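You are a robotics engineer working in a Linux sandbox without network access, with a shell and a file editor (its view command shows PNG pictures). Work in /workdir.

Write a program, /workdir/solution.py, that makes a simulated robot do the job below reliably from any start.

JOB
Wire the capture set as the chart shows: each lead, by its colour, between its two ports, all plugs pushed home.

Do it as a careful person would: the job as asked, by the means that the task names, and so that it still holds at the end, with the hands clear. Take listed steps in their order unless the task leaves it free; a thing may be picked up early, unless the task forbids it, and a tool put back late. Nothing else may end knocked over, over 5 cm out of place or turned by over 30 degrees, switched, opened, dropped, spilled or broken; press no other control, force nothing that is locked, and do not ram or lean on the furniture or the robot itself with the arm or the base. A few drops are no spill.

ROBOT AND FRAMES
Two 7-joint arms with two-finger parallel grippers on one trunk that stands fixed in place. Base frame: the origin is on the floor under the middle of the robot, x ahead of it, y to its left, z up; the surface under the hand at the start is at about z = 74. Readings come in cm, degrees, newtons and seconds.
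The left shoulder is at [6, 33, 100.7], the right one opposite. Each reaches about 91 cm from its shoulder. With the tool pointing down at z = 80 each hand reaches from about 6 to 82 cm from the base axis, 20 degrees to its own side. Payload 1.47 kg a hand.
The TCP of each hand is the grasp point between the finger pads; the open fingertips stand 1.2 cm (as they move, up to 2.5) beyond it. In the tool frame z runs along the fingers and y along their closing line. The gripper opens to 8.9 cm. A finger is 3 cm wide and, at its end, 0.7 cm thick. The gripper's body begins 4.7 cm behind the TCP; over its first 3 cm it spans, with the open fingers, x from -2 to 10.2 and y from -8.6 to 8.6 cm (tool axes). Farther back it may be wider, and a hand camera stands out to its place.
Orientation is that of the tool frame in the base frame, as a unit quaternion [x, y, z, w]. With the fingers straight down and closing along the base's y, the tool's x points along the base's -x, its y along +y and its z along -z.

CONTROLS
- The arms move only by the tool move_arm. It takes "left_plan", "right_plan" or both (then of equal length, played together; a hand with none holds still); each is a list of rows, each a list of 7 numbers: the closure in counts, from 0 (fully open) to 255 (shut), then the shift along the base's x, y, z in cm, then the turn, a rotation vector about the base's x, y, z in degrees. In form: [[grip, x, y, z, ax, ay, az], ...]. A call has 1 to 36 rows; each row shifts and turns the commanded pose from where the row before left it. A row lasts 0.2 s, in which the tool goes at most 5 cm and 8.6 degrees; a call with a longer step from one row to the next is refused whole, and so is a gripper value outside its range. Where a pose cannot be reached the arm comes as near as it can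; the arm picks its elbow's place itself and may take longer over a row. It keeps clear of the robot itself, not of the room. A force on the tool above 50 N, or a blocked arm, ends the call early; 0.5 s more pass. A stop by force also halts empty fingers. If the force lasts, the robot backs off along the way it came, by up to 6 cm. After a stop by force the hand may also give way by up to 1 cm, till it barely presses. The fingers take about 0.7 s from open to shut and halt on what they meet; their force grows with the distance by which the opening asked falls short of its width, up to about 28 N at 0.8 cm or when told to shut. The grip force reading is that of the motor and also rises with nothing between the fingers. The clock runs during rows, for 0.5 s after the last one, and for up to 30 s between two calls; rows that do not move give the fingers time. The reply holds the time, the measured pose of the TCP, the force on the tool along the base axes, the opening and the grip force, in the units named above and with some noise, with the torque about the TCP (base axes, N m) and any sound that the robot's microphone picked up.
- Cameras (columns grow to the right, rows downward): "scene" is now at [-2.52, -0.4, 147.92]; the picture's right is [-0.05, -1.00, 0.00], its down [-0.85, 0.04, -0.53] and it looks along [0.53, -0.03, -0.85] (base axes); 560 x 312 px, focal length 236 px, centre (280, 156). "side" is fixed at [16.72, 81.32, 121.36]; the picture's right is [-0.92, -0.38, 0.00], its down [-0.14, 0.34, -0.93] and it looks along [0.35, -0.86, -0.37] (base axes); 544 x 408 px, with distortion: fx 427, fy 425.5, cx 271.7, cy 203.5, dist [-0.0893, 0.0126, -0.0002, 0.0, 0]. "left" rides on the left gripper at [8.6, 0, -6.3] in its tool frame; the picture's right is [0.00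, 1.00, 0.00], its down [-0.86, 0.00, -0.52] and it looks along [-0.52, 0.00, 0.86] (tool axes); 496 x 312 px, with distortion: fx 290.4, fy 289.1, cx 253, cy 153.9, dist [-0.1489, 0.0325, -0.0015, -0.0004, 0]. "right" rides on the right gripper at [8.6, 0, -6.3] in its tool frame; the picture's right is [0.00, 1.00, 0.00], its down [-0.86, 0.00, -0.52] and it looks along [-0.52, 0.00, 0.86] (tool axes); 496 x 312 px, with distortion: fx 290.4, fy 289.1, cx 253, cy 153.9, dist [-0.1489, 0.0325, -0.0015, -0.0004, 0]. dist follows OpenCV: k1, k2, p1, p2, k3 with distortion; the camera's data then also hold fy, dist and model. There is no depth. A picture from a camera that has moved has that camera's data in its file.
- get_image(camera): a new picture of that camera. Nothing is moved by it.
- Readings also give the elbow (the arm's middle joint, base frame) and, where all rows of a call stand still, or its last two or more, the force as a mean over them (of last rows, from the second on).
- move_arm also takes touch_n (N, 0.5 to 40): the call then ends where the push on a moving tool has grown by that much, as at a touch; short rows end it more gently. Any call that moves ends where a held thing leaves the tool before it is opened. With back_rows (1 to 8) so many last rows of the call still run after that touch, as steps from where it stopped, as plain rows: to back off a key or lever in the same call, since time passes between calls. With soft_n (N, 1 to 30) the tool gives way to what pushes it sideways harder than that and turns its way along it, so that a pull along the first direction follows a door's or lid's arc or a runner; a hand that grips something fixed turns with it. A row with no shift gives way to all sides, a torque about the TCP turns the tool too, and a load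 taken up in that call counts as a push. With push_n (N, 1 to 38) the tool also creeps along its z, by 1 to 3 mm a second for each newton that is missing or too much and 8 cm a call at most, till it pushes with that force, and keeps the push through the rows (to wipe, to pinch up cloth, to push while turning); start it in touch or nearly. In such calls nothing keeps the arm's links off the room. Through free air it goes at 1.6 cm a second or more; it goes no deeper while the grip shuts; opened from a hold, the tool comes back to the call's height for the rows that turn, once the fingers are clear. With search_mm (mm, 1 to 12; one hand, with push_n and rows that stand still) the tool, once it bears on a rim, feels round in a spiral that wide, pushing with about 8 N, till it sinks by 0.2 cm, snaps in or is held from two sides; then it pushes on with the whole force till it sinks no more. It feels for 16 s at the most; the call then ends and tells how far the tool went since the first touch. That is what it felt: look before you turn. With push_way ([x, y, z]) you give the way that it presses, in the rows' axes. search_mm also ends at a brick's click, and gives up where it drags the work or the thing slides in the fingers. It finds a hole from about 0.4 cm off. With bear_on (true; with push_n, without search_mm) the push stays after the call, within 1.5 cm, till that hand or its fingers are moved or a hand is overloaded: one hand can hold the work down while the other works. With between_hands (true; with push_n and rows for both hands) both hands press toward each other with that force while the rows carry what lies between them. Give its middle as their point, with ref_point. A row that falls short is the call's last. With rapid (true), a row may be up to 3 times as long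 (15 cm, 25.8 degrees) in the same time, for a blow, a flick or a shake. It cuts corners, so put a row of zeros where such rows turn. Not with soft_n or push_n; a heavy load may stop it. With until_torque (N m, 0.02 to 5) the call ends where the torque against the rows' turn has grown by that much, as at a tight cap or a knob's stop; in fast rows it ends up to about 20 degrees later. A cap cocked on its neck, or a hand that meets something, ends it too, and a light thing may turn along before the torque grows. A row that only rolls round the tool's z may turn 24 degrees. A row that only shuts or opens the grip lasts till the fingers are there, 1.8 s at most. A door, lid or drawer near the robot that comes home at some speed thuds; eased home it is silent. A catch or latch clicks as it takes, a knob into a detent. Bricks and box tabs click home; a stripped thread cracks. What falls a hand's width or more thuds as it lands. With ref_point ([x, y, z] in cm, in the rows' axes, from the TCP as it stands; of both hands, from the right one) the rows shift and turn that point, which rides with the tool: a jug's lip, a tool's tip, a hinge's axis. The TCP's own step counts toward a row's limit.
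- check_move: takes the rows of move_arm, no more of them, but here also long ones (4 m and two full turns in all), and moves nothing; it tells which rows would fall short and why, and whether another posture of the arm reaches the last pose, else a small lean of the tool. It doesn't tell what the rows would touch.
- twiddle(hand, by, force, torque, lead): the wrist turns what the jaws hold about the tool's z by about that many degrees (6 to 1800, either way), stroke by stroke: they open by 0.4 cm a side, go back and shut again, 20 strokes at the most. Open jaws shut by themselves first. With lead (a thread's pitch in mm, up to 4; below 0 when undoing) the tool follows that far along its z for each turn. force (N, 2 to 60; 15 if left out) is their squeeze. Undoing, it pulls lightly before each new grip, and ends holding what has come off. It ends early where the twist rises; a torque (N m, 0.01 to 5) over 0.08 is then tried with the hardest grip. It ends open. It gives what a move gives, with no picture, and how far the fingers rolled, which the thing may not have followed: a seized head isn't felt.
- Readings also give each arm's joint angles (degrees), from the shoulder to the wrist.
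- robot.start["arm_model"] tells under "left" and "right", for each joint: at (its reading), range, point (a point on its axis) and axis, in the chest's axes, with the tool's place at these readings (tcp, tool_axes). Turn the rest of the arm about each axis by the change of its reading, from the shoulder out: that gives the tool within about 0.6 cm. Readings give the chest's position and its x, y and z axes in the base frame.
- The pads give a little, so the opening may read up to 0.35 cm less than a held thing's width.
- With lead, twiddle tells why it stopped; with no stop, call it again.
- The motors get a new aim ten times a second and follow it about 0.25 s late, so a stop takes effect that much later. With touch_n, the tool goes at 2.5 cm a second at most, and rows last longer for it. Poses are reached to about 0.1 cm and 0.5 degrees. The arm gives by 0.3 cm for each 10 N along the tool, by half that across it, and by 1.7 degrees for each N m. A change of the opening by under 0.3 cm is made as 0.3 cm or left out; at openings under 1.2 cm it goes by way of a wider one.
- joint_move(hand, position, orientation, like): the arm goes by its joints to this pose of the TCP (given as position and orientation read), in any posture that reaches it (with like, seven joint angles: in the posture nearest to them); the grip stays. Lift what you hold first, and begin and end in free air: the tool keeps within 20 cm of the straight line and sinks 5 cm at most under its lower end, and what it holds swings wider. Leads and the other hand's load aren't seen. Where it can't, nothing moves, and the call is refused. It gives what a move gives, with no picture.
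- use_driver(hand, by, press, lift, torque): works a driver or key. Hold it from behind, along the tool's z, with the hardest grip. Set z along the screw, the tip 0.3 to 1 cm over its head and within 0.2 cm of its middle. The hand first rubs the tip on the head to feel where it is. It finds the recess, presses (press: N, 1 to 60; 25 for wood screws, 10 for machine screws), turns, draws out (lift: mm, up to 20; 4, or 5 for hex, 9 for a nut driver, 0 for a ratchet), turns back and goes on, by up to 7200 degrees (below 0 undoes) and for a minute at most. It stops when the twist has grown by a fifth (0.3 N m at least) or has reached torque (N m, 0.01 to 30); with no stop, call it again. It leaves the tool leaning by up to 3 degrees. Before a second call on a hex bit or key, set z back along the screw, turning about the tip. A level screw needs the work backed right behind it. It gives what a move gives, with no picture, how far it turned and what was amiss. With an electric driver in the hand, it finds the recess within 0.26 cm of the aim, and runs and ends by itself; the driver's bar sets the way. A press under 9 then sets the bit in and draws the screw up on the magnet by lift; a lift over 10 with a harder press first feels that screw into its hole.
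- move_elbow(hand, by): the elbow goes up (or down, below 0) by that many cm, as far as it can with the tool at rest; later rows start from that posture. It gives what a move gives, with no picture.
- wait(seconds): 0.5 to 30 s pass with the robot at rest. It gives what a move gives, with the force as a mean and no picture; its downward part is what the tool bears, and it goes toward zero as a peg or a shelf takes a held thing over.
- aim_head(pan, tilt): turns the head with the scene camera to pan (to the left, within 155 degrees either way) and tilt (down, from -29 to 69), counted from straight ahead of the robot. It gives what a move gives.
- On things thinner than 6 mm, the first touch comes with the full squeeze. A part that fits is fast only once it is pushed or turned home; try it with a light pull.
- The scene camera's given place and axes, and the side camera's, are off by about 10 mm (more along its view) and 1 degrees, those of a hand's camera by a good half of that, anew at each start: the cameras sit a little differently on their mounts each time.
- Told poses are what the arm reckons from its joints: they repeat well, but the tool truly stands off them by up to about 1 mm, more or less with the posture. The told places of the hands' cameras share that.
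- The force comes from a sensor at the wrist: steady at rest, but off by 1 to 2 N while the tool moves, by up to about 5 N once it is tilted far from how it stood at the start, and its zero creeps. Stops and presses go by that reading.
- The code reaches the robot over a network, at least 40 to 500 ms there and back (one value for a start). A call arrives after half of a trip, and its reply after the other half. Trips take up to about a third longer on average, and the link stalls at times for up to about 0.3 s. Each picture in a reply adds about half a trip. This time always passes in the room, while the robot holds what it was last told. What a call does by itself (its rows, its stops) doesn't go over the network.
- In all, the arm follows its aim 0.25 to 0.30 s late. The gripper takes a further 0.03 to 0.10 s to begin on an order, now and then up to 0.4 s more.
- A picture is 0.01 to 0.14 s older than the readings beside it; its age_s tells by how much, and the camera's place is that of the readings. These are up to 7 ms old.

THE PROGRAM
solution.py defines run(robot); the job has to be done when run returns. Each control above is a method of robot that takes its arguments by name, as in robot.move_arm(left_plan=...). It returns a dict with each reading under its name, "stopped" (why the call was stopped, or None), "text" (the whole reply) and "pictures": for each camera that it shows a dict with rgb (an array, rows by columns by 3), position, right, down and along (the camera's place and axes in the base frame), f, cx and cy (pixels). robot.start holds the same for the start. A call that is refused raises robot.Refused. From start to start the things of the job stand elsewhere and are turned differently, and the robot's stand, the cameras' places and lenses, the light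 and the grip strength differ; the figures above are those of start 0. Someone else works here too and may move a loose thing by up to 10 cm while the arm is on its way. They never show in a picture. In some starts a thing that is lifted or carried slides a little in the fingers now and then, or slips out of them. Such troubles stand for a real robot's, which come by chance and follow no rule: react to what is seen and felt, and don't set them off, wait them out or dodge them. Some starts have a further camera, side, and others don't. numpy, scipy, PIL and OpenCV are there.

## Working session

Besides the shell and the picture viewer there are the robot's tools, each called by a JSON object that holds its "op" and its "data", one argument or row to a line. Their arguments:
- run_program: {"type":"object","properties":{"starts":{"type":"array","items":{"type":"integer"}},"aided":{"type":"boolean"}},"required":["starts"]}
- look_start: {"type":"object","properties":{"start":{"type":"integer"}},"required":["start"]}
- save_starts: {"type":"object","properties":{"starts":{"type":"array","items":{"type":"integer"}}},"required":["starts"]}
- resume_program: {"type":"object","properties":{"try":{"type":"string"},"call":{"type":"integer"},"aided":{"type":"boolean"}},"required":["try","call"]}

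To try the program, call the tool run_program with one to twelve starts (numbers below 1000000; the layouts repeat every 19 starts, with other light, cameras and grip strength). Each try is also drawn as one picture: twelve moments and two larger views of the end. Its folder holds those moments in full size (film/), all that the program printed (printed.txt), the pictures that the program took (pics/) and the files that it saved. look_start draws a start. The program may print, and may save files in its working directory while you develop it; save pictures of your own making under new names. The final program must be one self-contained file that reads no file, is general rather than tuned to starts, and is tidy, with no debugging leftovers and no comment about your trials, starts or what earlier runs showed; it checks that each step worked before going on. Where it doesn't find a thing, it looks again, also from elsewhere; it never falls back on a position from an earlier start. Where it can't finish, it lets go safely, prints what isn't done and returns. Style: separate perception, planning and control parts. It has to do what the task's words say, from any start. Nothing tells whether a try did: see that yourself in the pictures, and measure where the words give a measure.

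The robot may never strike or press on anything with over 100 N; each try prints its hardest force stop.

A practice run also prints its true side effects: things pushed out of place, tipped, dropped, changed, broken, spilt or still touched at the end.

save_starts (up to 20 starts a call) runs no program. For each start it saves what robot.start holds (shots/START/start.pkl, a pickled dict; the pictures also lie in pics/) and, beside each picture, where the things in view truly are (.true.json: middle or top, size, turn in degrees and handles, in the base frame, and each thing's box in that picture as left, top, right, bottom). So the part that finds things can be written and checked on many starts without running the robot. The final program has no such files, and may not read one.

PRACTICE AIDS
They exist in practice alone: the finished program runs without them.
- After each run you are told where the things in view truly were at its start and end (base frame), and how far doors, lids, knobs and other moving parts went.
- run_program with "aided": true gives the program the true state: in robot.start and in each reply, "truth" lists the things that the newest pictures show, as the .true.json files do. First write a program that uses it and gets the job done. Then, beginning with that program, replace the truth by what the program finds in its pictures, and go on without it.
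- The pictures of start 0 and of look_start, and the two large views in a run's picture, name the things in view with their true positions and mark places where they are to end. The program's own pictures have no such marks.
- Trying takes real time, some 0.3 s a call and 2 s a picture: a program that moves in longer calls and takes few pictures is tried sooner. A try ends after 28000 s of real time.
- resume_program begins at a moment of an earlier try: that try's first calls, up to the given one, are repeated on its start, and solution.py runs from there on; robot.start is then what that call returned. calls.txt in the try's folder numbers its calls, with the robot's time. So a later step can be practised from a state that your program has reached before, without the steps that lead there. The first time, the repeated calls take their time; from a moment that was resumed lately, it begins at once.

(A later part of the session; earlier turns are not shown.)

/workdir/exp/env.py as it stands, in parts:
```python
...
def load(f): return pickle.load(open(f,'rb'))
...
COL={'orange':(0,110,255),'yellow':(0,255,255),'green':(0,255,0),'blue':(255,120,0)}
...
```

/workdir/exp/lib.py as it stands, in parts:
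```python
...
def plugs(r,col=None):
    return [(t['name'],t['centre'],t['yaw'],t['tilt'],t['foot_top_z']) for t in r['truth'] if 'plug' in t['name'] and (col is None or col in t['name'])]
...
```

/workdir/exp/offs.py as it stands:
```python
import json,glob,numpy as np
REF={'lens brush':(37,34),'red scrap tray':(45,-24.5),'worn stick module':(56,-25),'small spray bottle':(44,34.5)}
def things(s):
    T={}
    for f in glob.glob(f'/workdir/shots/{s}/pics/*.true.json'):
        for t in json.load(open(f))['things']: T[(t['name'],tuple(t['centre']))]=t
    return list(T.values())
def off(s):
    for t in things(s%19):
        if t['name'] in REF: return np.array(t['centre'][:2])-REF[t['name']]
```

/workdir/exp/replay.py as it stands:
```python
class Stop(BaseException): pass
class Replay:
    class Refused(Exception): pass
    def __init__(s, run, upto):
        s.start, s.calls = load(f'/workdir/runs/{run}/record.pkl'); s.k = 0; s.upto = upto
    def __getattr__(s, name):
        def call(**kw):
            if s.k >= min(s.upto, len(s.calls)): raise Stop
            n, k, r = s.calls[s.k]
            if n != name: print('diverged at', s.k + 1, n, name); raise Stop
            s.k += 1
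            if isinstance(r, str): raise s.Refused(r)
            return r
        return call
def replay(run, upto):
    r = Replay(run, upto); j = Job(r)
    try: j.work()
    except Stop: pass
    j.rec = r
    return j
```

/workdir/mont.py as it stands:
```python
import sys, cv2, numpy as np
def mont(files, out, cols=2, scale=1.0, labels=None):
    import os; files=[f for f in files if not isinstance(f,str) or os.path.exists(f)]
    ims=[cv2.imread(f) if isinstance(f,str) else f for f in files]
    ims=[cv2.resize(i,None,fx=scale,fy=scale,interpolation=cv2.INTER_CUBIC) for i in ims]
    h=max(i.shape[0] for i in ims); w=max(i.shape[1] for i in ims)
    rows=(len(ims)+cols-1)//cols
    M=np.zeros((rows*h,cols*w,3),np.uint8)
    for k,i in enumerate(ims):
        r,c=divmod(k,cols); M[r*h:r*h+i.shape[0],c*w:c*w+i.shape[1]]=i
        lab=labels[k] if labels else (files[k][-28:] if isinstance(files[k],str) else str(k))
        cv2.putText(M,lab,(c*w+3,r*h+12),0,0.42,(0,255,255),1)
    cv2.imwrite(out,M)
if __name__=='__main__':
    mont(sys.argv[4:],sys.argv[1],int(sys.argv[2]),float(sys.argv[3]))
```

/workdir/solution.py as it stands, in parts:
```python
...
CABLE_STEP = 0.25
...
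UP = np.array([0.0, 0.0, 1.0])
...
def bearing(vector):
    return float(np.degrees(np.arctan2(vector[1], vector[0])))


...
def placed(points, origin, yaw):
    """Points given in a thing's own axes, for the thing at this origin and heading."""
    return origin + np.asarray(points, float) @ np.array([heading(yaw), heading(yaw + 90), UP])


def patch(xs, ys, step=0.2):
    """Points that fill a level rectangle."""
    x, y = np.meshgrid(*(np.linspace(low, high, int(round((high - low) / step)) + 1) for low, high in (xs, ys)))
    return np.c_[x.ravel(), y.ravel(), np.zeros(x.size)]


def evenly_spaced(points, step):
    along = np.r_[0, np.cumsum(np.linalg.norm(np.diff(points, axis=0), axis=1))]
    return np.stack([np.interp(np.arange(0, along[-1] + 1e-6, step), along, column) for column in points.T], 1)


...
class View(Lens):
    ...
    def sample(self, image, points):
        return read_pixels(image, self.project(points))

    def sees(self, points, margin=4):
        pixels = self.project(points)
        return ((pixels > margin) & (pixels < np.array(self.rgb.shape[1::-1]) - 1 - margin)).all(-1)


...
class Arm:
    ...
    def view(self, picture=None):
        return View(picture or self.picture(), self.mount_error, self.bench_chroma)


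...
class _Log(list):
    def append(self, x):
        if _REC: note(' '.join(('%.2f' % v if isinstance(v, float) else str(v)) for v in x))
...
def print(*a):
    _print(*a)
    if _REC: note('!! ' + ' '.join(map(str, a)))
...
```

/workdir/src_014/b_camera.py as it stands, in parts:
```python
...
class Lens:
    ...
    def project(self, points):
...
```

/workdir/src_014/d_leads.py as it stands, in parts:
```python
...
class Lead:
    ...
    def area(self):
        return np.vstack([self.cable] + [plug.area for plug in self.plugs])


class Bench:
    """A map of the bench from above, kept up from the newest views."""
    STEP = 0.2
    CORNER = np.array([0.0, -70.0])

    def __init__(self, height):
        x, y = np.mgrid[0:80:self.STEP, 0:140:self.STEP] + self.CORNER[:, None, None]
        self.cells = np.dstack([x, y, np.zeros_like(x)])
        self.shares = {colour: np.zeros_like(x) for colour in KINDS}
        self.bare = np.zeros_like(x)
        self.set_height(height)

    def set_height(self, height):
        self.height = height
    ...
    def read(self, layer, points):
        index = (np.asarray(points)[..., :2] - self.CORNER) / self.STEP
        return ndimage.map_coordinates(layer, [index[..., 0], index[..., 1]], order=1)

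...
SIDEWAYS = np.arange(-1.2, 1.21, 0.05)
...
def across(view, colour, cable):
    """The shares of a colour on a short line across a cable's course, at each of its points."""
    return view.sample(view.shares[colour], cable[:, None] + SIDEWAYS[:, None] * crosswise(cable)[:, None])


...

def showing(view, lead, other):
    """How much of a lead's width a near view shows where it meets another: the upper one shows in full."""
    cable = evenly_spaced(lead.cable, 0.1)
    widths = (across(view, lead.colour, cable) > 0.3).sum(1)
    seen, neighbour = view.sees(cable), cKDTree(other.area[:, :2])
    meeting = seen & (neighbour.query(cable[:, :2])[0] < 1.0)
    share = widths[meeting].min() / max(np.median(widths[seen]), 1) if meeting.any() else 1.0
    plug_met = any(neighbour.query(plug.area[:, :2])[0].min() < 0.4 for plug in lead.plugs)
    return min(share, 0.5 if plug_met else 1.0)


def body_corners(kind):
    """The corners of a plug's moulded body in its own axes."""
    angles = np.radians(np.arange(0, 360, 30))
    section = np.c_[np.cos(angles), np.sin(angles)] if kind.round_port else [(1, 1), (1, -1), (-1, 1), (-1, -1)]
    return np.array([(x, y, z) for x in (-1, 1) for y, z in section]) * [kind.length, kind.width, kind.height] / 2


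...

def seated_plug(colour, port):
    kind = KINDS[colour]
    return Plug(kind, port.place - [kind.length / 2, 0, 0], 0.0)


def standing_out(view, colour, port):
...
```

View /workdir/start0/pics/000_scene.png

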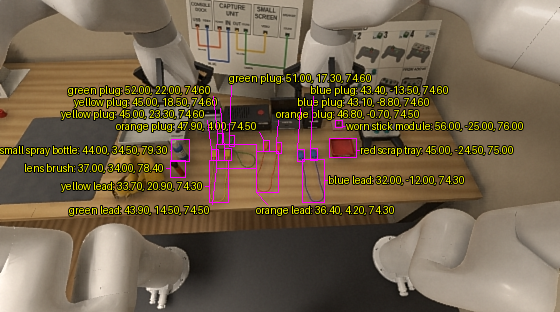

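```bash
cd /workdir && cat exp/e1.py; cat runs/014_start2/notes.txt | cut -c1-200 | head -120
```

```text
def _run(robot):
    sc = restore(robot, '014_start14'); arm = sc.hands.arms[1]; arm.closure = 255.0
    def pic(): arm.picture(); print([t['centre'] for t in _REC.truth if 'green' in t['name']])
    arm.grip(2.2); arm.shift(UP * 4, step=1.5); pic()
    arm.grip(3.6); finger = arm.position + heading(0) * 2.1
    p, r = arm.position, arm.rotation
    for way in (45, 90):
        turn = Rotation.from_rotvec(UP * way, degrees=True)
        arm.glide((finger + turn.apply(p - finger), turn * r), rest=2); pic()
    arm.shift(UP * 5); pic(); arm.shift(UP * 8); pic()
  51   83.8 face 49.98 table 73.91 z 77.24 y [ 18.4  13.6   7.5   3.3  -0.9  -5.1 -14.3 -24.5]
  55   88.3 survey o:[[37, -7, -24], [35, -11, -24]] y:[[40, 15, 24], [38, 19, 24]] g:[[44, -13, -24], [46, -8, -24]] b:[[41, -24, 30], [39, -20, 30]]
  58   92.5 cross ('green', 'orange') 0.78 0.00
  58   92.5 8.07 558 ((1, 20), (3, 14), (2, 1), (3, -2), (0, 12), (0, -2), (2, -2), (1, 7), (1, -2))
  58   92.5 == CARRY yellow -> [ 26.48 -57.5 ] 90
  62  100.7 pinch right [21.89 10.1  74.21] 105.24 2.20 0.00 -0.17 74.76
  66  108.3 down [0.04 0.02 0.11]
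  68  110.9 gap 0.31
  79  138.7 survey o:[[37, -6, -24], [35, -11, -24]] y:[[21, -41, 90], [30, -40, 96]] g:[[44, -13, -18], [46, -8, -18]] b:[[41, -24, 30], [39, -19, 30]]
  79  138.7 7.03 321 ((3, 14), (2, 1), (3, -2), (0, 12), (0, -2), (2, -2), (1, 7), (1, -2))
  79  138.7 == CARRY blue -> [21.98  7.5 ] 0.0
  83  152.7 pinch left [ 23.88 -30.33  74.21] 119.24 2.20 0.00 -0.16 -29.24
  87  160.3 down [-0.03 -0.04  0.07]
  89  162.9 gap 0.29
 100  190.5 survey o:[[37, -7, -24], [35, -11, -24]] y:[[21, -41, 90], [30, -40, 96]] g:[[46, -9, -24], [44, -13, -24]] b:[[39, 12, -6], [40, 3, 0]]
 100  190.5 6.06 287 ((2, 1), (3, -2), (0, 12), (0, -2), (2, -2), (1, 7), (1, -2))
 100  190.5 == CARRY green -> [ 21.98 -18.5 ] 0.0
 103  197.9 pinch left [28.31 -5.19 74.21] 117.93 1.40 2.00 2.49 -27.93
 107  205.3 down [-0.   -0.    0.07]
 109  207.7 gap 0.31
 120  233.2 survey o:[[35, -11, -24], [37, -7, -24]] y:[[30, -40, 96], [21, -41, 90]] g:[[37, -26, -12], [41, -16, 0]] b:[[40, 3, 0], [39, 12, -6]]
 120  233.2 4.83 342 ((3, -2), (0, 12), (2, 3), (0, -2), (2, -2), (1, 7), (1, -2))
 120  233.2 == PLUG blue [39.  11.8] -6 -> 13.6
 124  244.3 fit left [39.17 11.46 74.51] -6.02 0.01 [ 0.17 -0.34  0.  ]
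 127  249.4 gap 2.09
 130  254.5 home [47.48 13.6  79.74]
 131  261.7 push [47.8  13.56 79.84] None [0.89, -0.02, 0.27] : it sank and bears again, or is held from
 135  265.9 seat 0.20 0.02 -0.56 0.04
 135  265.9 truth [([48.25, 13.6, 77.3], 0.0, 87), ([40.43, 2.85, 74.6], -34.0, 90)]
 138  271.1 gap 2.09
 139  279.3 push [47.76 13.56 80.12] snap [0.54, 0.01, 0.3] : it sank and bears again, or is held from
 143  283.5 seat 0.06 0.03 -0.66 0.05
 143  283.5 truth [([48.35, 13.6, 77.3], 0.0, 86), ([40.44, 2.76, 74.6], -36.0, 90)]
 149  294.6 survey o:[[37, -7, -24], [35, -11, -24]] y:[[30, -40, 96], [21, -41, 90]] g:[[41, -16, 0], [36, -26, -18]] b:[[40, 3, -36], [50, 14, 0]]
 149  294.6 == PLUG blue [40.4  2.8] -36 -> 3.3
 153  304.9 fit left [40.45  2.73 74.51] -36.04 0.01 [ 0.05 -0.07  0.  ]
 156  310.1 gap 2.09
 159  315.5 home [47.48  3.3  79.74]
 160  324.9 push [47.62  3.24 79.99] None [0.78, -0.03, 0.39] : it sank and bears again, or is held from
 164  329.3 seat 0.29 0.02 -0.11 0.01
 164  329.3 truth [([48.35, 13.6, 77.3], 0.0, 87), ([48.15, 3.3, 77.3], 0.0, 87)]
 167  334.6 gap 2.11
 168  352.0 push [47.34  3.27 79.8 ] None [0.15, -0.02, 0.0] 
 172  356.6 seat 0.16 -0.00 -0.98 0.02
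 172  356.6 truth [([48.35, 13.6, 77.3], 0.0, 87), ([48.25, 3.31, 77.3], -1.0, 87)]
 175  361.8 gap 2.09
 176  364.6 push [47.58  3.24 79.89] snap [0.26, -0.04, 0.07] : it sank and bears again, or is held from
 180  368.8 seat 0.03 0.02 -0.10 0.01
 180  368.8 truth [([48.35, 13.6, 77.3], 0.0, 87), ([48.45, 3.3, 77.3], 0.0, 86)]
 186  379.8 survey o:[[37, -7, -24], [35, -11, -24]] y:[[30, -40, 96], [21, -41, 90]] g:[[41, -16, 0], [36, -26, -18]]
 186  379.8 5.00 136 ((0, 12), (2, 3), (0, -2), (2, -2), (1, 7), (1, -2))
 186  379.8 == CARRY orange -> [21.98  3.5 ] 0.0
 189  387.8 pinch left [19.78 -1.28 74.21] 59.67 2.20 0.00 -0.17 30.33
 193  395.2 down [ 0.02 -0.07  0.06]
 195  397.6 gap 0.31
 206  422.5 survey o:[[39, -2, -6], [39, 9, -6]] y:[[30, -40, 96], [21, -41, 90]] g:[[41, -16, 0], [37, -27, -18]]
 206  422.5 3.41 28 ((2, 3), (0, -2), (2, -2), (1, 7), (1, -2))
 206  422.5 == CARRY green -> [ 21.98 -14.5 ] 0.0
 209  429.6 pinch left [ 21.82 -16.77  74.21] 74.12 2.20 0.00 -0.27 15.88
 213  437.2 down [ 0.01 -0.07  0.06]
 215  439.7 gap 0.31
 226  464.5 survey o:[[39, -2, 0], [38, 9, -6]] y:[[30, -40, 96], [21, -41, 90]] g:[[38, -20, 0], [40, -10, 0]]
 226  464.5 2.42 11 ((0, -2), (2, -2), (1, 7), (1, -2))
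 226  464.5 == PLUG orange [38.5  9. ] -6 -> 18.4
 230  474.4 fit left [38.82  8.86 74.46] -6.03 0.01 [ 0.32 -0.14  0.  ]
 233  479.5 gap 1.73
 236  485.3 home [47.48 18.4  79.79]
 237  493.0 push [47.51 18.36 80.1 ] None [0.74, 0.03, 0.44] : it sank and bears again, or is held from
 241  497.2 seat 0.69 0.08 1.34 0.01
 241  497.2 truth [([47.95, 18.38, 77.0], 2.0, 95), ([39.65, -1.22, 74.5], -38.0, 90)]
 244  502.3 gap 1.68
 245  519.7 push [47.1  18.42 79.76] None [0.29, 0.03, -0.01] 
 249  524.6 seat 0.57 0.01 -0.08 0.01
 249  524.6 truth [([48.05, 18.4, 77.1], 0.0, 94), ([39.65, -1.22, 74.5], -38.0, 90)]
 252  529.7 gap 1.73
 253  547.1 push [47.03 18.42 79.73] None [0.12, 0.02, -0.04] 
 257  551.8 seat 0.57 0.02 -0.14 0.01
 257  551.8 truth [([48.05, 18.4, 77.1], 0.0, 94), ([39.65, -1.22, 74.5], -38.0, 90)]
 260  557.1 gap 1.73
 261  574.5 push [47.11 18.44 79.8 ] None [0.16, 0.02, -0.01] 
 265  579.2 seat 0.50 0.02 0.15 0.02
 265  579.2 truth [([48.05, 18.4, 77.1], 0.0, 93), ([39.65, -1.22, 74.5], -38.0, 90)]
 265  579.2 !! Setback: the orange plug does not go home.
 272  591.5 survey o:[[39, -1, -36], [49, 19, 0]] y:[[30, -40, 96], [21, -41, 90]] g:[[40, -10, 0], [38, -20, 0]]
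 272  591.5 == PLUG orange [39.4 -1.2] -36 -> 7.5
 276  601.7 fit left [39.57 -1.35 74.46] -37.94 0.03 [ 0.17 -0.15  0.  ]
 279  607.0 gap 1.73
 282  612.8 home [47.48  7.5  79.79]
 283  619.6 push [47.64  7.47 80.04] None [0.77, -0.03, 0.39] : it sank and bears again, or is held from
 287  623.9 seat 0.78 -0.05 -1.99 0.02
 287  623.9 truth [([48.05, 18.4, 77.1], 0.0, 93), ([48.05, 7.62, 77.1], -2.0, 94)]
 290  629.2 gap 1.68
 291  646.6 push [46.92  7.57 79.72] None [0.26, 0.06, -0.01] 
 295  651.3 seat 0.60 -0.02 -1.47 0.01
 295  651.3 truth [([48.05, 18.39, 77.1], 1.0, 93), ([48.05, 7.61, 77.1], -1.0, 94)]
 298  656.4 gap 1.73
 299  673.8 push [46.99  7.57 79.76] None [0.15, 0.03, -0.01] 
 303  678.4 seat 0.55 -0.01 -0.27 0.02
 303  678.4 truth [([48.05, 18.39, 77.1], 1.0, 93), ([48.05, 7.5, 77.1], 0.0, 93)]
 306  683.5 gap 1.73
 307  701.0 push [47.1   7.46 79.79] None [0.13, -0.07, -0.03] 
 311  705.6 seat 0.58 -0.05 -0.86 0.02
 311  705.6 truth [([48.05, 18.38, 77.1], 2.0, 93), ([48.05, 7.61, 77.1], -1.0, 93)]
 311  705.6 !! Setback: the orange plug does not go home.
 318  717.7 survey y:[[30, -40, 96], [21, -41, 90]] g:[[40, -10, 0], [38, -20, 0]]
 318  717.7 2.17 7 ((1, -2), (0, 7), (0, -2))
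 318  717.7 == PLUG green [ 39.6 -10. ] 0 -> -5.1
 322  727.0 fit left [39.81 -9.95 74.51] 0.79 0.00 [0.21 0.05 0.  ]
 325  732.5 gap 1.20
 328  737.8 home [47.48 -5.1  79.74]
 329  741.6 push [47.67 -5.16 79.54] snap [1.53, -0.02, -0.08] : it sank and bears again, or is held from
 333  746.0 seat 0.06 -0.01 0.25 0.02
 333  746.0 truth [([48.5, -5.1, 77.2], 0.0, 89), ([38.91, -20.01, 74.6], -45.0, 90)]
 339  756.7 survey y:[[30, -40, 96], [21, -41, 90]] g:[[50, -4, 0], [39, -20, -42]]
 339  756.7 == PLUG green [ 38.8 -20. ] -42 -> -24.5
 343  766.6 fit left [ 38.94 -20.01  74.51] -44.41 0.00 [ 0.14 -0.01  0.  ]
 346  771.7 gap 1.20
 349  777.6 home [ 47.48 -24.5   79.74]
 350  782.0 push [ 47.28 -24.66  79.64] None [0.77, -0.14, 0.15] : it sank and bears again, or is held from
 354  786.6 seat 0.53 -0.01 -0.48 0.00
```

```bash
cd /workdir && ls runs/018_start14 runs/016_start14 | head -30; for r in 016_start14 017_start2; do echo == $r; cut -c1-170 runs/$r/printed.txt | head -40; done; cat exp/pushes.py
```

```text
runs/016_start14:
calls.txt
film
film.png
notes.txt
p0007.jpg
p0014.jpg
p0021.jpg
p0028.jpg
p0033.jpg
pics
printed.txt
record.pkl
solution.py

runs/018_start14:
calls.txt
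film
film.png
p0002.jpg
p0003.jpg
p0005.jpg
p0006.jpg
p0008.jpg
p0009.jpg
p0011.jpg
p0012.jpg
p0014.jpg
p0015.jpg
pics
== 016_start14
[([47.9, 23.4, 77.5], -90.0, 90)] [-0.5  0.   0. ]
[-1.12 -0.01 -0.01] [-1. -1. -1.] -0.05  
[-1.1   0.04 -0.02] [-3. -1. -2.] 0.01  
[-1.05  0.05 -0.04] [-4.  0. -1.] 0.05  
[-0.95  0.02 -0.15] [-5. -1. -1.] 0.05  
[-0.93  0.02 -0.16] [-7. -2.  0.] 0.03  
[-0.87 -0.01 -0.13] [-7. -0. -0.] 0.05  [([48.3, 23.4, 77.2], -90.0, 89)]
[-0.85 -0.01 -0.13] [-9. -1.  0.] 0.07  
[-0.71  0.01 -0.13] [-10.  -2.   1.] 0.09  
[-0.71 -0.01 -0.13] [-10.   1.  -1.] 0.13  
[-0.65  0.   -0.15] [-13.  -2.   2.] 0.12  
[-0.61 -0.02 -0.13] [-14.  -0.   0.] 0.18  
[-0.57 -0.03 -0.12] [-15.  -1.   1.] 0.21  [([48.5, 23.4, 77.3], -90.0, 88)]
[-0.21 -0.06 -0.13] [-11.   3.  -2.] 0.16 snap 
[-0.2  -0.03 -0.13] [-16.  -4.   2.] 0.15  
[-0.19 -0.04 -0.12] [-16.  -1.  -0.] 0.16  
[-0.19 -0.04 -0.12] [-18.  -1.   1.] 0.21  
[-0.18 -0.04 -0.11] [-21.  -1.   1.] 0.21  
[-0.17 -0.05 -0.11] [-22.  -1.   1.] 0.25  [([48.9, 23.4, 77.3], -90.0, 88)]
[-0.17 -0.04 -0.1 ] [-23.  -1.   0.] 0.27  
[-0.14 -0.04 -0.1 ] [-25.  -1.   1.] 0.32  
[-0.14 -0.04 -0.1 ] [-27.  -1.   1.] 0.35  
[-0.13 -0.04 -0.09] [-29.  -2.   2.] 0.37  
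[([49.0, 23.4, 77.3], -90.0, 87)]
end 345.5 33
== 017_start2
[([47.5, 13.5, 77.4], -90.0, 90)] [-0.5  0.2 -0.3]
[-1.24 -0.12  0.01] [ 0. -0.  0.] -0.07  
[-1.03 -0.15  0.02] [-0.  0.  0.] -0.08  
[-0.93 -0.03 -0.03] [ 0. -0.  0.] -0.07  
[-0.76 -0.06  0.07] [-1. -0. -0.] -0.02  
[-0.67 -0.07 -0.04] [-3. -0. -2.] 0.03  
[-0.63 -0.06 -0.05] [-5.  1.  1.] 0.01  [([48.2, 13.6, 77.2], -90.0, 89)]
[-0.57 -0.07 -0.04] [-6.  1.  0.] 0.05  
[-0.52 -0.05 -0.03] [-8.  0.  1.] 0.11  
[-0.41 -0.02 -0.05] [-9.  0.  1.] 0.09  
[-0.33 -0.03 -0.02] [-12.   0.   3.] 0.13  
[-0.29 -0.03 -0.  ] [-13.   0.   2.] 0.19  
[-0.27 -0.02 -0.02] [-14.  -0.   1.] 0.24  [([48.5, 13.6, 77.3], -90.0, 88)]
[ 0.12  0.   -0.05] [-9. -1. -3.] 0.19 snap 
[ 0.12 -0.01 -0.05] [-14.   1.   2.] 0.15  
[ 0.13  0.   -0.04] [-15.  -0.   1.] 0.22  
[ 0.14  0.   -0.04] [-16.  -0.  -0.] 0.24  
[ 0.15 -0.01 -0.03] [-21.   1.   2.] 0.25  
[ 0.15 -0.01 -0.03] [-23.   1.   2.] 0.26  [([48.9, 13.6, 77.3], -90.0, 87)]
[ 0.16 -0.01 -0.01] [-24.  -1.  -0.] 0.31  
[ 0.17 -0.03 -0.01] [-27.   0.   3.] 0.32  
[ 0.2  -0.03 -0.01] [-29.   0.   0.] 0.4  
[ 0.32 -0.02 -0.06] [-29.   0.   0.] 0.44  
[([48.9, 13.6, 77.3], -90.0, 88)]
end 288.1 33
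exec(open('/workdir/exp/env.py').read())
for run in sys.argv[1:]:
    st,calls=load(f'/workdir/runs/{run}/record.pkl'); print(run)
    notes=[l.split(None,2) for l in open(f'/workdir/runs/{run}/notes.txt')]
    for i,(n,k,r) in enumerate(calls):
        if n=='move_arm' and 'push_n' in k:
            h='left' if 'left_plan' in k else 'right'; b=[c[2] for c in calls[:i] if c[0]=='move_arm'][-1]
            d=np.array(r[h+'_position'])-b[h+'_position']; nx=calls[i+1][2]; e=np.array(nx[h+'_position'])-r[h+'_position']
            seat=next((x[2].split()[1] for x in notes if len(x)==3 and x[0].isdigit() and int(x[0])>i and x[2].startswith('seat')),'')
            print(i+1,h[0],'y%.0f'%r[h+'_position'][1],'s%d'%k.get('search_mm',0),'g%.1f'%r[h+'_finger_gap'],'d',' '.join('%.2f'%v for v in d),'t%.0f'%(r['clock']-b['clock']),r.get('heard') or '-','F',*np.round(r[h+'_contact_force']).astype(int),'M',*np.round(r[h+'_moment'],1),'out',seat,(r['stopped'] or '').split('): ')[-1][:14])
```

```bash
cd /workdir && sed -n '/^def _run/,$p' runs/017_start2/solution.py | cut -c1-220; python3 - <<'E'
import pickle
st,calls=pickle.load(open('/workdir/runs/017_start2/record.pkl','rb'))
r=[c for c in calls if c[0]=='move_arm'][-3]
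print(r[1]); print({k:v for k,v in r[2].items() if k not in('pictures','truth','text')})
E
```

```text
def _run(robot):
    global PLUG_PITCH, PLUG_SAG
    RUN, side, colour, c, yaw, k = ('014_start14', 1, 'orange', [40.9, 13.73, 74.48], -8.4, 0) if robot.start['right_position'][2] < 100 else ('014_start2', 0, 'blue', [39.17, 11.46, 74.51], -6.0, 1)
    PLUG_PITCH = 4.0; PLUG_SAG = 0.05
    sc = restore(robot, RUN); arm = sc.hands.arms[side]; port = sc.row[k]
    plug = Plug(KINDS[colour], np.array(c), yaw); home = home_grasp(colour, port)
    take_plug(arm, plug, plug_grasp(plug)); before = plug.kind.tip + 0.4
    arm.glide((arm.position + UP * 7, arm.rotation), raised(home, 5, back=before + 2.5), step=2)
    arm.glide(raised(home, 0, back=before + 1), step=1.5)
    arm.glide(raised(home, 0, back=before), step=0.5, rest=3); f0, _ = fm(arm); f = f0 * 0; print(tr(arm, colour), f0)
    for i in range(22):
        arm.play([[255, 0.15, 0.05 * f[1], 0.05 * f[2], 0, 0, 0]] + arm.still(2))
        f, m = fm(arm); f = f - f0; print(arm.position - home[0], f.round(0), m[1], arm.reading.get('heard') or '', tr(arm, colour) if i % 6 == 5 else '')
        if f[0] < -34 or arm.position[0] > home[0][0] + .3: break
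    print(tr(arm, colour))
{'left_plan': [[255, 0.15, np.float64(-0.030000000000000006), np.float64(-0.005000000000000002), 0, 0, 0], [255.0, 0, 0, 0, 0, 0, 0], [255.0, 0, 0, 0, 0, 0, 0]]}
{'stopped': None, 'clock': 285.3, 'left_position': [48.08, 13.57, 79.44], 'left_orientation': [0.004, 1.0, 0.003, 0.018], 'left_contact_force': [-27.6, 0.4, 2.4], 'left_mean force': [-27.51, 0.27, 2.51], 'left_moment': [-0.02, 0.32, 0.1], 'left_finger_gap': 2.11, 'left_grasp_force': 27.6, 'left_joint angles': [45.8, 15.4, -20.5, 131.1, 7.7, 33.0, -160.8], 'left_elbow': [16.1, 25.3, 127.58], 'right_position': [26.92, -42.01, 136.03], 'right_orientation': [0.574, 0.819, 0.0, 0.0], 'right_contact_force': [-0.1, 0.1, -0.3], 'right_mean force': [-0.18, -0.03, -0.12], 'right_moment': [-0.01, -0.02, 0.0], 'right_finger_gap': 8.88, 'right_grasp_force': 0.1, 'right_joint angles': [4.9, -15.9, -15.9, 57.7, -6.3, 137.4, -125.0], 'right_elbow': [2.99, -34.7, 130.31], "left joints allow a turn about the tool's z of": [20.0, -360.0], 'chest position': [-0.05, 0.01, 100.7], 'chest axes': [[1.0, 0.0, 0.0007], [0.0, 1.0, 0.0], [-0.0007, 0.0, 1.0]], 'head pan, tilt': [-4.2, 59.9]}
```

```bash
cd /workdir && python3 - <<'E'
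import re
def sub(f,a,b):
    s=open(f).read(); assert s.count(a)==1,(f,a[:50],s.count(a)); open(f,'w').write(s.replace(a,b))
# ---- leads
sub('src/d_leads.py','''        return np.vstack([self.cable] + [plug.area for plug in self.plugs])
''','''        return np.vstack([self.cable] + [plug.area for plug in self.plugs])

    @property
    def inward(self):
        """The way from the cable's middle into its bend."""
        middle = len(self.cable) // 2
        return bearing(self.cable[middle - 24:middle + 25].mean(0) - self.middle)

    @property
    def looped(self):
        """For each point of the cable, whether it lies on a closed loop."""
        looped = np.zeros(len(self.cable), bool)
        for first, last in cKDTree(self.cable[:, :2]).query_pairs(0.9):
            looped[first:last + 1] |= 5 < (last - first) * CABLE_STEP < 22
        return looped
''')
s=open('src/d_leads.py').read()
a=s.index('def showing('); b=s.index('def body_corners')
s=s[:a]+'''def hidden_points(view, lead, other):
    """The points of a lead that a near view shows to lie under another lead."""
    cable = evenly_spaced(lead.cable, 0.1)
    seen = view.sees(cable)
    widths = (across(view, lead.colour, cable)[:, np.abs(SIDEWAYS) < 0.5] > 0.3).sum(1)
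    crossed = (across(view, other.colour, cable)[:, np.abs(SIDEWAYS) < 0.2] > 0.3).any(1)
    thin = widths < 0.5 * np.median(widths[seen]) if seen.any() else seen
    tops = np.vstack([placed(patch((-1.2, 1.2), (-0.3, 0.3)), plug.centre + UP * plug.kind.height / 2, plug.yaw)
                      for plug in lead.plugs])
    covered = view.sees(tops) & (view.sample(view.shares[other.colour], tops) > 0.5)
    return np.vstack([cable[seen & crossed & thin], tops[covered]])


def lies_under(view, lead, other):
    """Whether lifting a lead by its middle would lift the other: going out from the middle either
    way, the lead passes under the other before it passes over it."""
    course = cKDTree(np.vstack([lead.plugs[0].centre, lead.cable, lead.plugs[1].centre])[:, :2])
    under, over = (course.query(points[:, :2])[1] - course.n // 2
                   for points in (hidden_points(view, lead, other), hidden_points(view, other, lead)))

    def first(crossings):
        return crossings[crossings >= 0].min(initial=course.n)

    return any(first(way * under) < first(way * over) for way in (1, -1))


'''+s[b:]
s=s.replace('\n\n\n\ndef seated_plug','\n\n\ndef seated_plug')
open('src/d_leads.py','w').write(s)
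E
cat > /tmp/x1.py <<'E'
import sys,glob,pickle,os,time; sys.path[:0]=['/workdir/exp','/workdir']
def load(f): return pickle.load(open(f,'rb'))
for _f in sorted(glob.glob('/workdir/src_014/[a-y]_*.py')): exec(compile(open(_f).read(),_f,'exec'))
DEBUG=[]
exec(open('/workdir/exp/replay.py').read())
out=[]; old=showing
def showing(view,lead,other):
    if lead.colour<other.colour: out.append((S,view,lead,other))
    return old(view,lead,other)
for S in (0,2,4,7,8,11,12,14):
    try: j=replay(f'014_start{S}',64); print(S,j.rec.k,len(out))
    except Exception as e: print(S,'err',repr(e))
pickle.dump(out,open('/workdir/exp/cross.pkl','wb'))
E
cat runs/014_start8/solution.py > /tmp/old.py; ls src_014; diff <(cat src_014/[a-y]_*.py) /tmp/old.py | head -20; time python3 /tmp/x1.py 2>&1 | tail -20
```

```text
a_head.py
b_camera.py
c_ports.py
d_leads.py
e_plan.py
f_arm.py
g_job.py
337,349c337
< CHART_HUES = {"blue": (205, 270), "green": (110, 180), "orange": (0, 56), "yellow": (60, 100)}
< 
< 
< def bracket_ends(line):
<     """The upper ends of the two legs of a bracket, as pixels; None if it is no bracket."""
<     v, u = np.nonzero(line)
<     upper = v <= v.min() + 0.5 * np.ptp(v)
<     columns = np.unique(u[upper])
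<     if len(columns) < 2 or np.diff(columns).max() < 8:
<         return None
<     left = u <= columns[np.diff(columns).argmax()]
<     tops = [leg & (v <= v[leg].min() + 3) for leg in (upper & left, upper & ~left)]
<     return [(u[top].mean(), v[top].mean()) for top in tops]
---
> CHART_HUES = {"orange": (5, 56), "yellow": (62, 95), "green": (115, 175), "blue": (210, 265)}
355,357c343,347
<     rgb = np.ascontiguousarray(picture["rgb"] if picture["down"][2] < 0 else picture["rgb"][::-1, ::-1])
<     tint = cv2.GaussianBlur(chroma(rgb), (0, 0), 0.8) - chroma(cv2.medianBlur(rgb, 25))
<     strength = np.linalg.norm(tint, axis=2) * (cv2.medianBlur(rgb.max(2), 25) > 0.5 * np.median(rgb.max(2)))
diverged at 20 get_image joint_move
0 19 0
2 64 2
4 64 4
7 64 6
8 64 10
11 64 12
12 64 16
14 64 20
real	1m14.297s
user	1m17.110s
sys	0m0.911s
```

```bash
cd /workdir && cat > /tmp/x2.py <<'E'
exec(open('/workdir/exp/env.py').read())
ims=[];lab=[];seen=set()
for S,v,a,b in load('exp/cross.pkl'):
    if (S,a.colour,b.colour) in seen: continue
    seen.add((S,a.colour,b.colour))
    ua,ub=lies_under(v,a,b),lies_under(v,b,a)
    print(S,a.colour,'under' if ua else '-',b.colour,'under' if ub else '-')
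    im=cv2.resize(v.rgb[...,::-1].copy(),None,fx=2,fy=2,interpolation=cv2.INTER_CUBIC)
    for l,o in ((a,b),(b,a)):
        for p in v.project(hidden_points(v,l,o)): cv2.circle(im,(int(p[0]*2),int(p[1]*2)),2,COL[l.colour],-1)
        p=v.project(l.middle); cv2.circle(im,(int(p[0]*2),int(p[1]*2)),6,(255,0,255),2)
    ims.append(im[40:500,250:750]); lab.append(f'{S} {a.colour[0]}{int(ua)} {b.colour[0]}{int(ub)}')
mont(ims,'v/a.png',4,labels=lab)
E
python3 /tmp/x2.py
```

```text
2 green - orange under
4 green - yellow under
7 green - yellow under
8 green under orange -
8 green under yellow -
11 green - orange under
12 blue - orange under
12 green - yellow under
14 blue under orange -
14 green - yellow -
```

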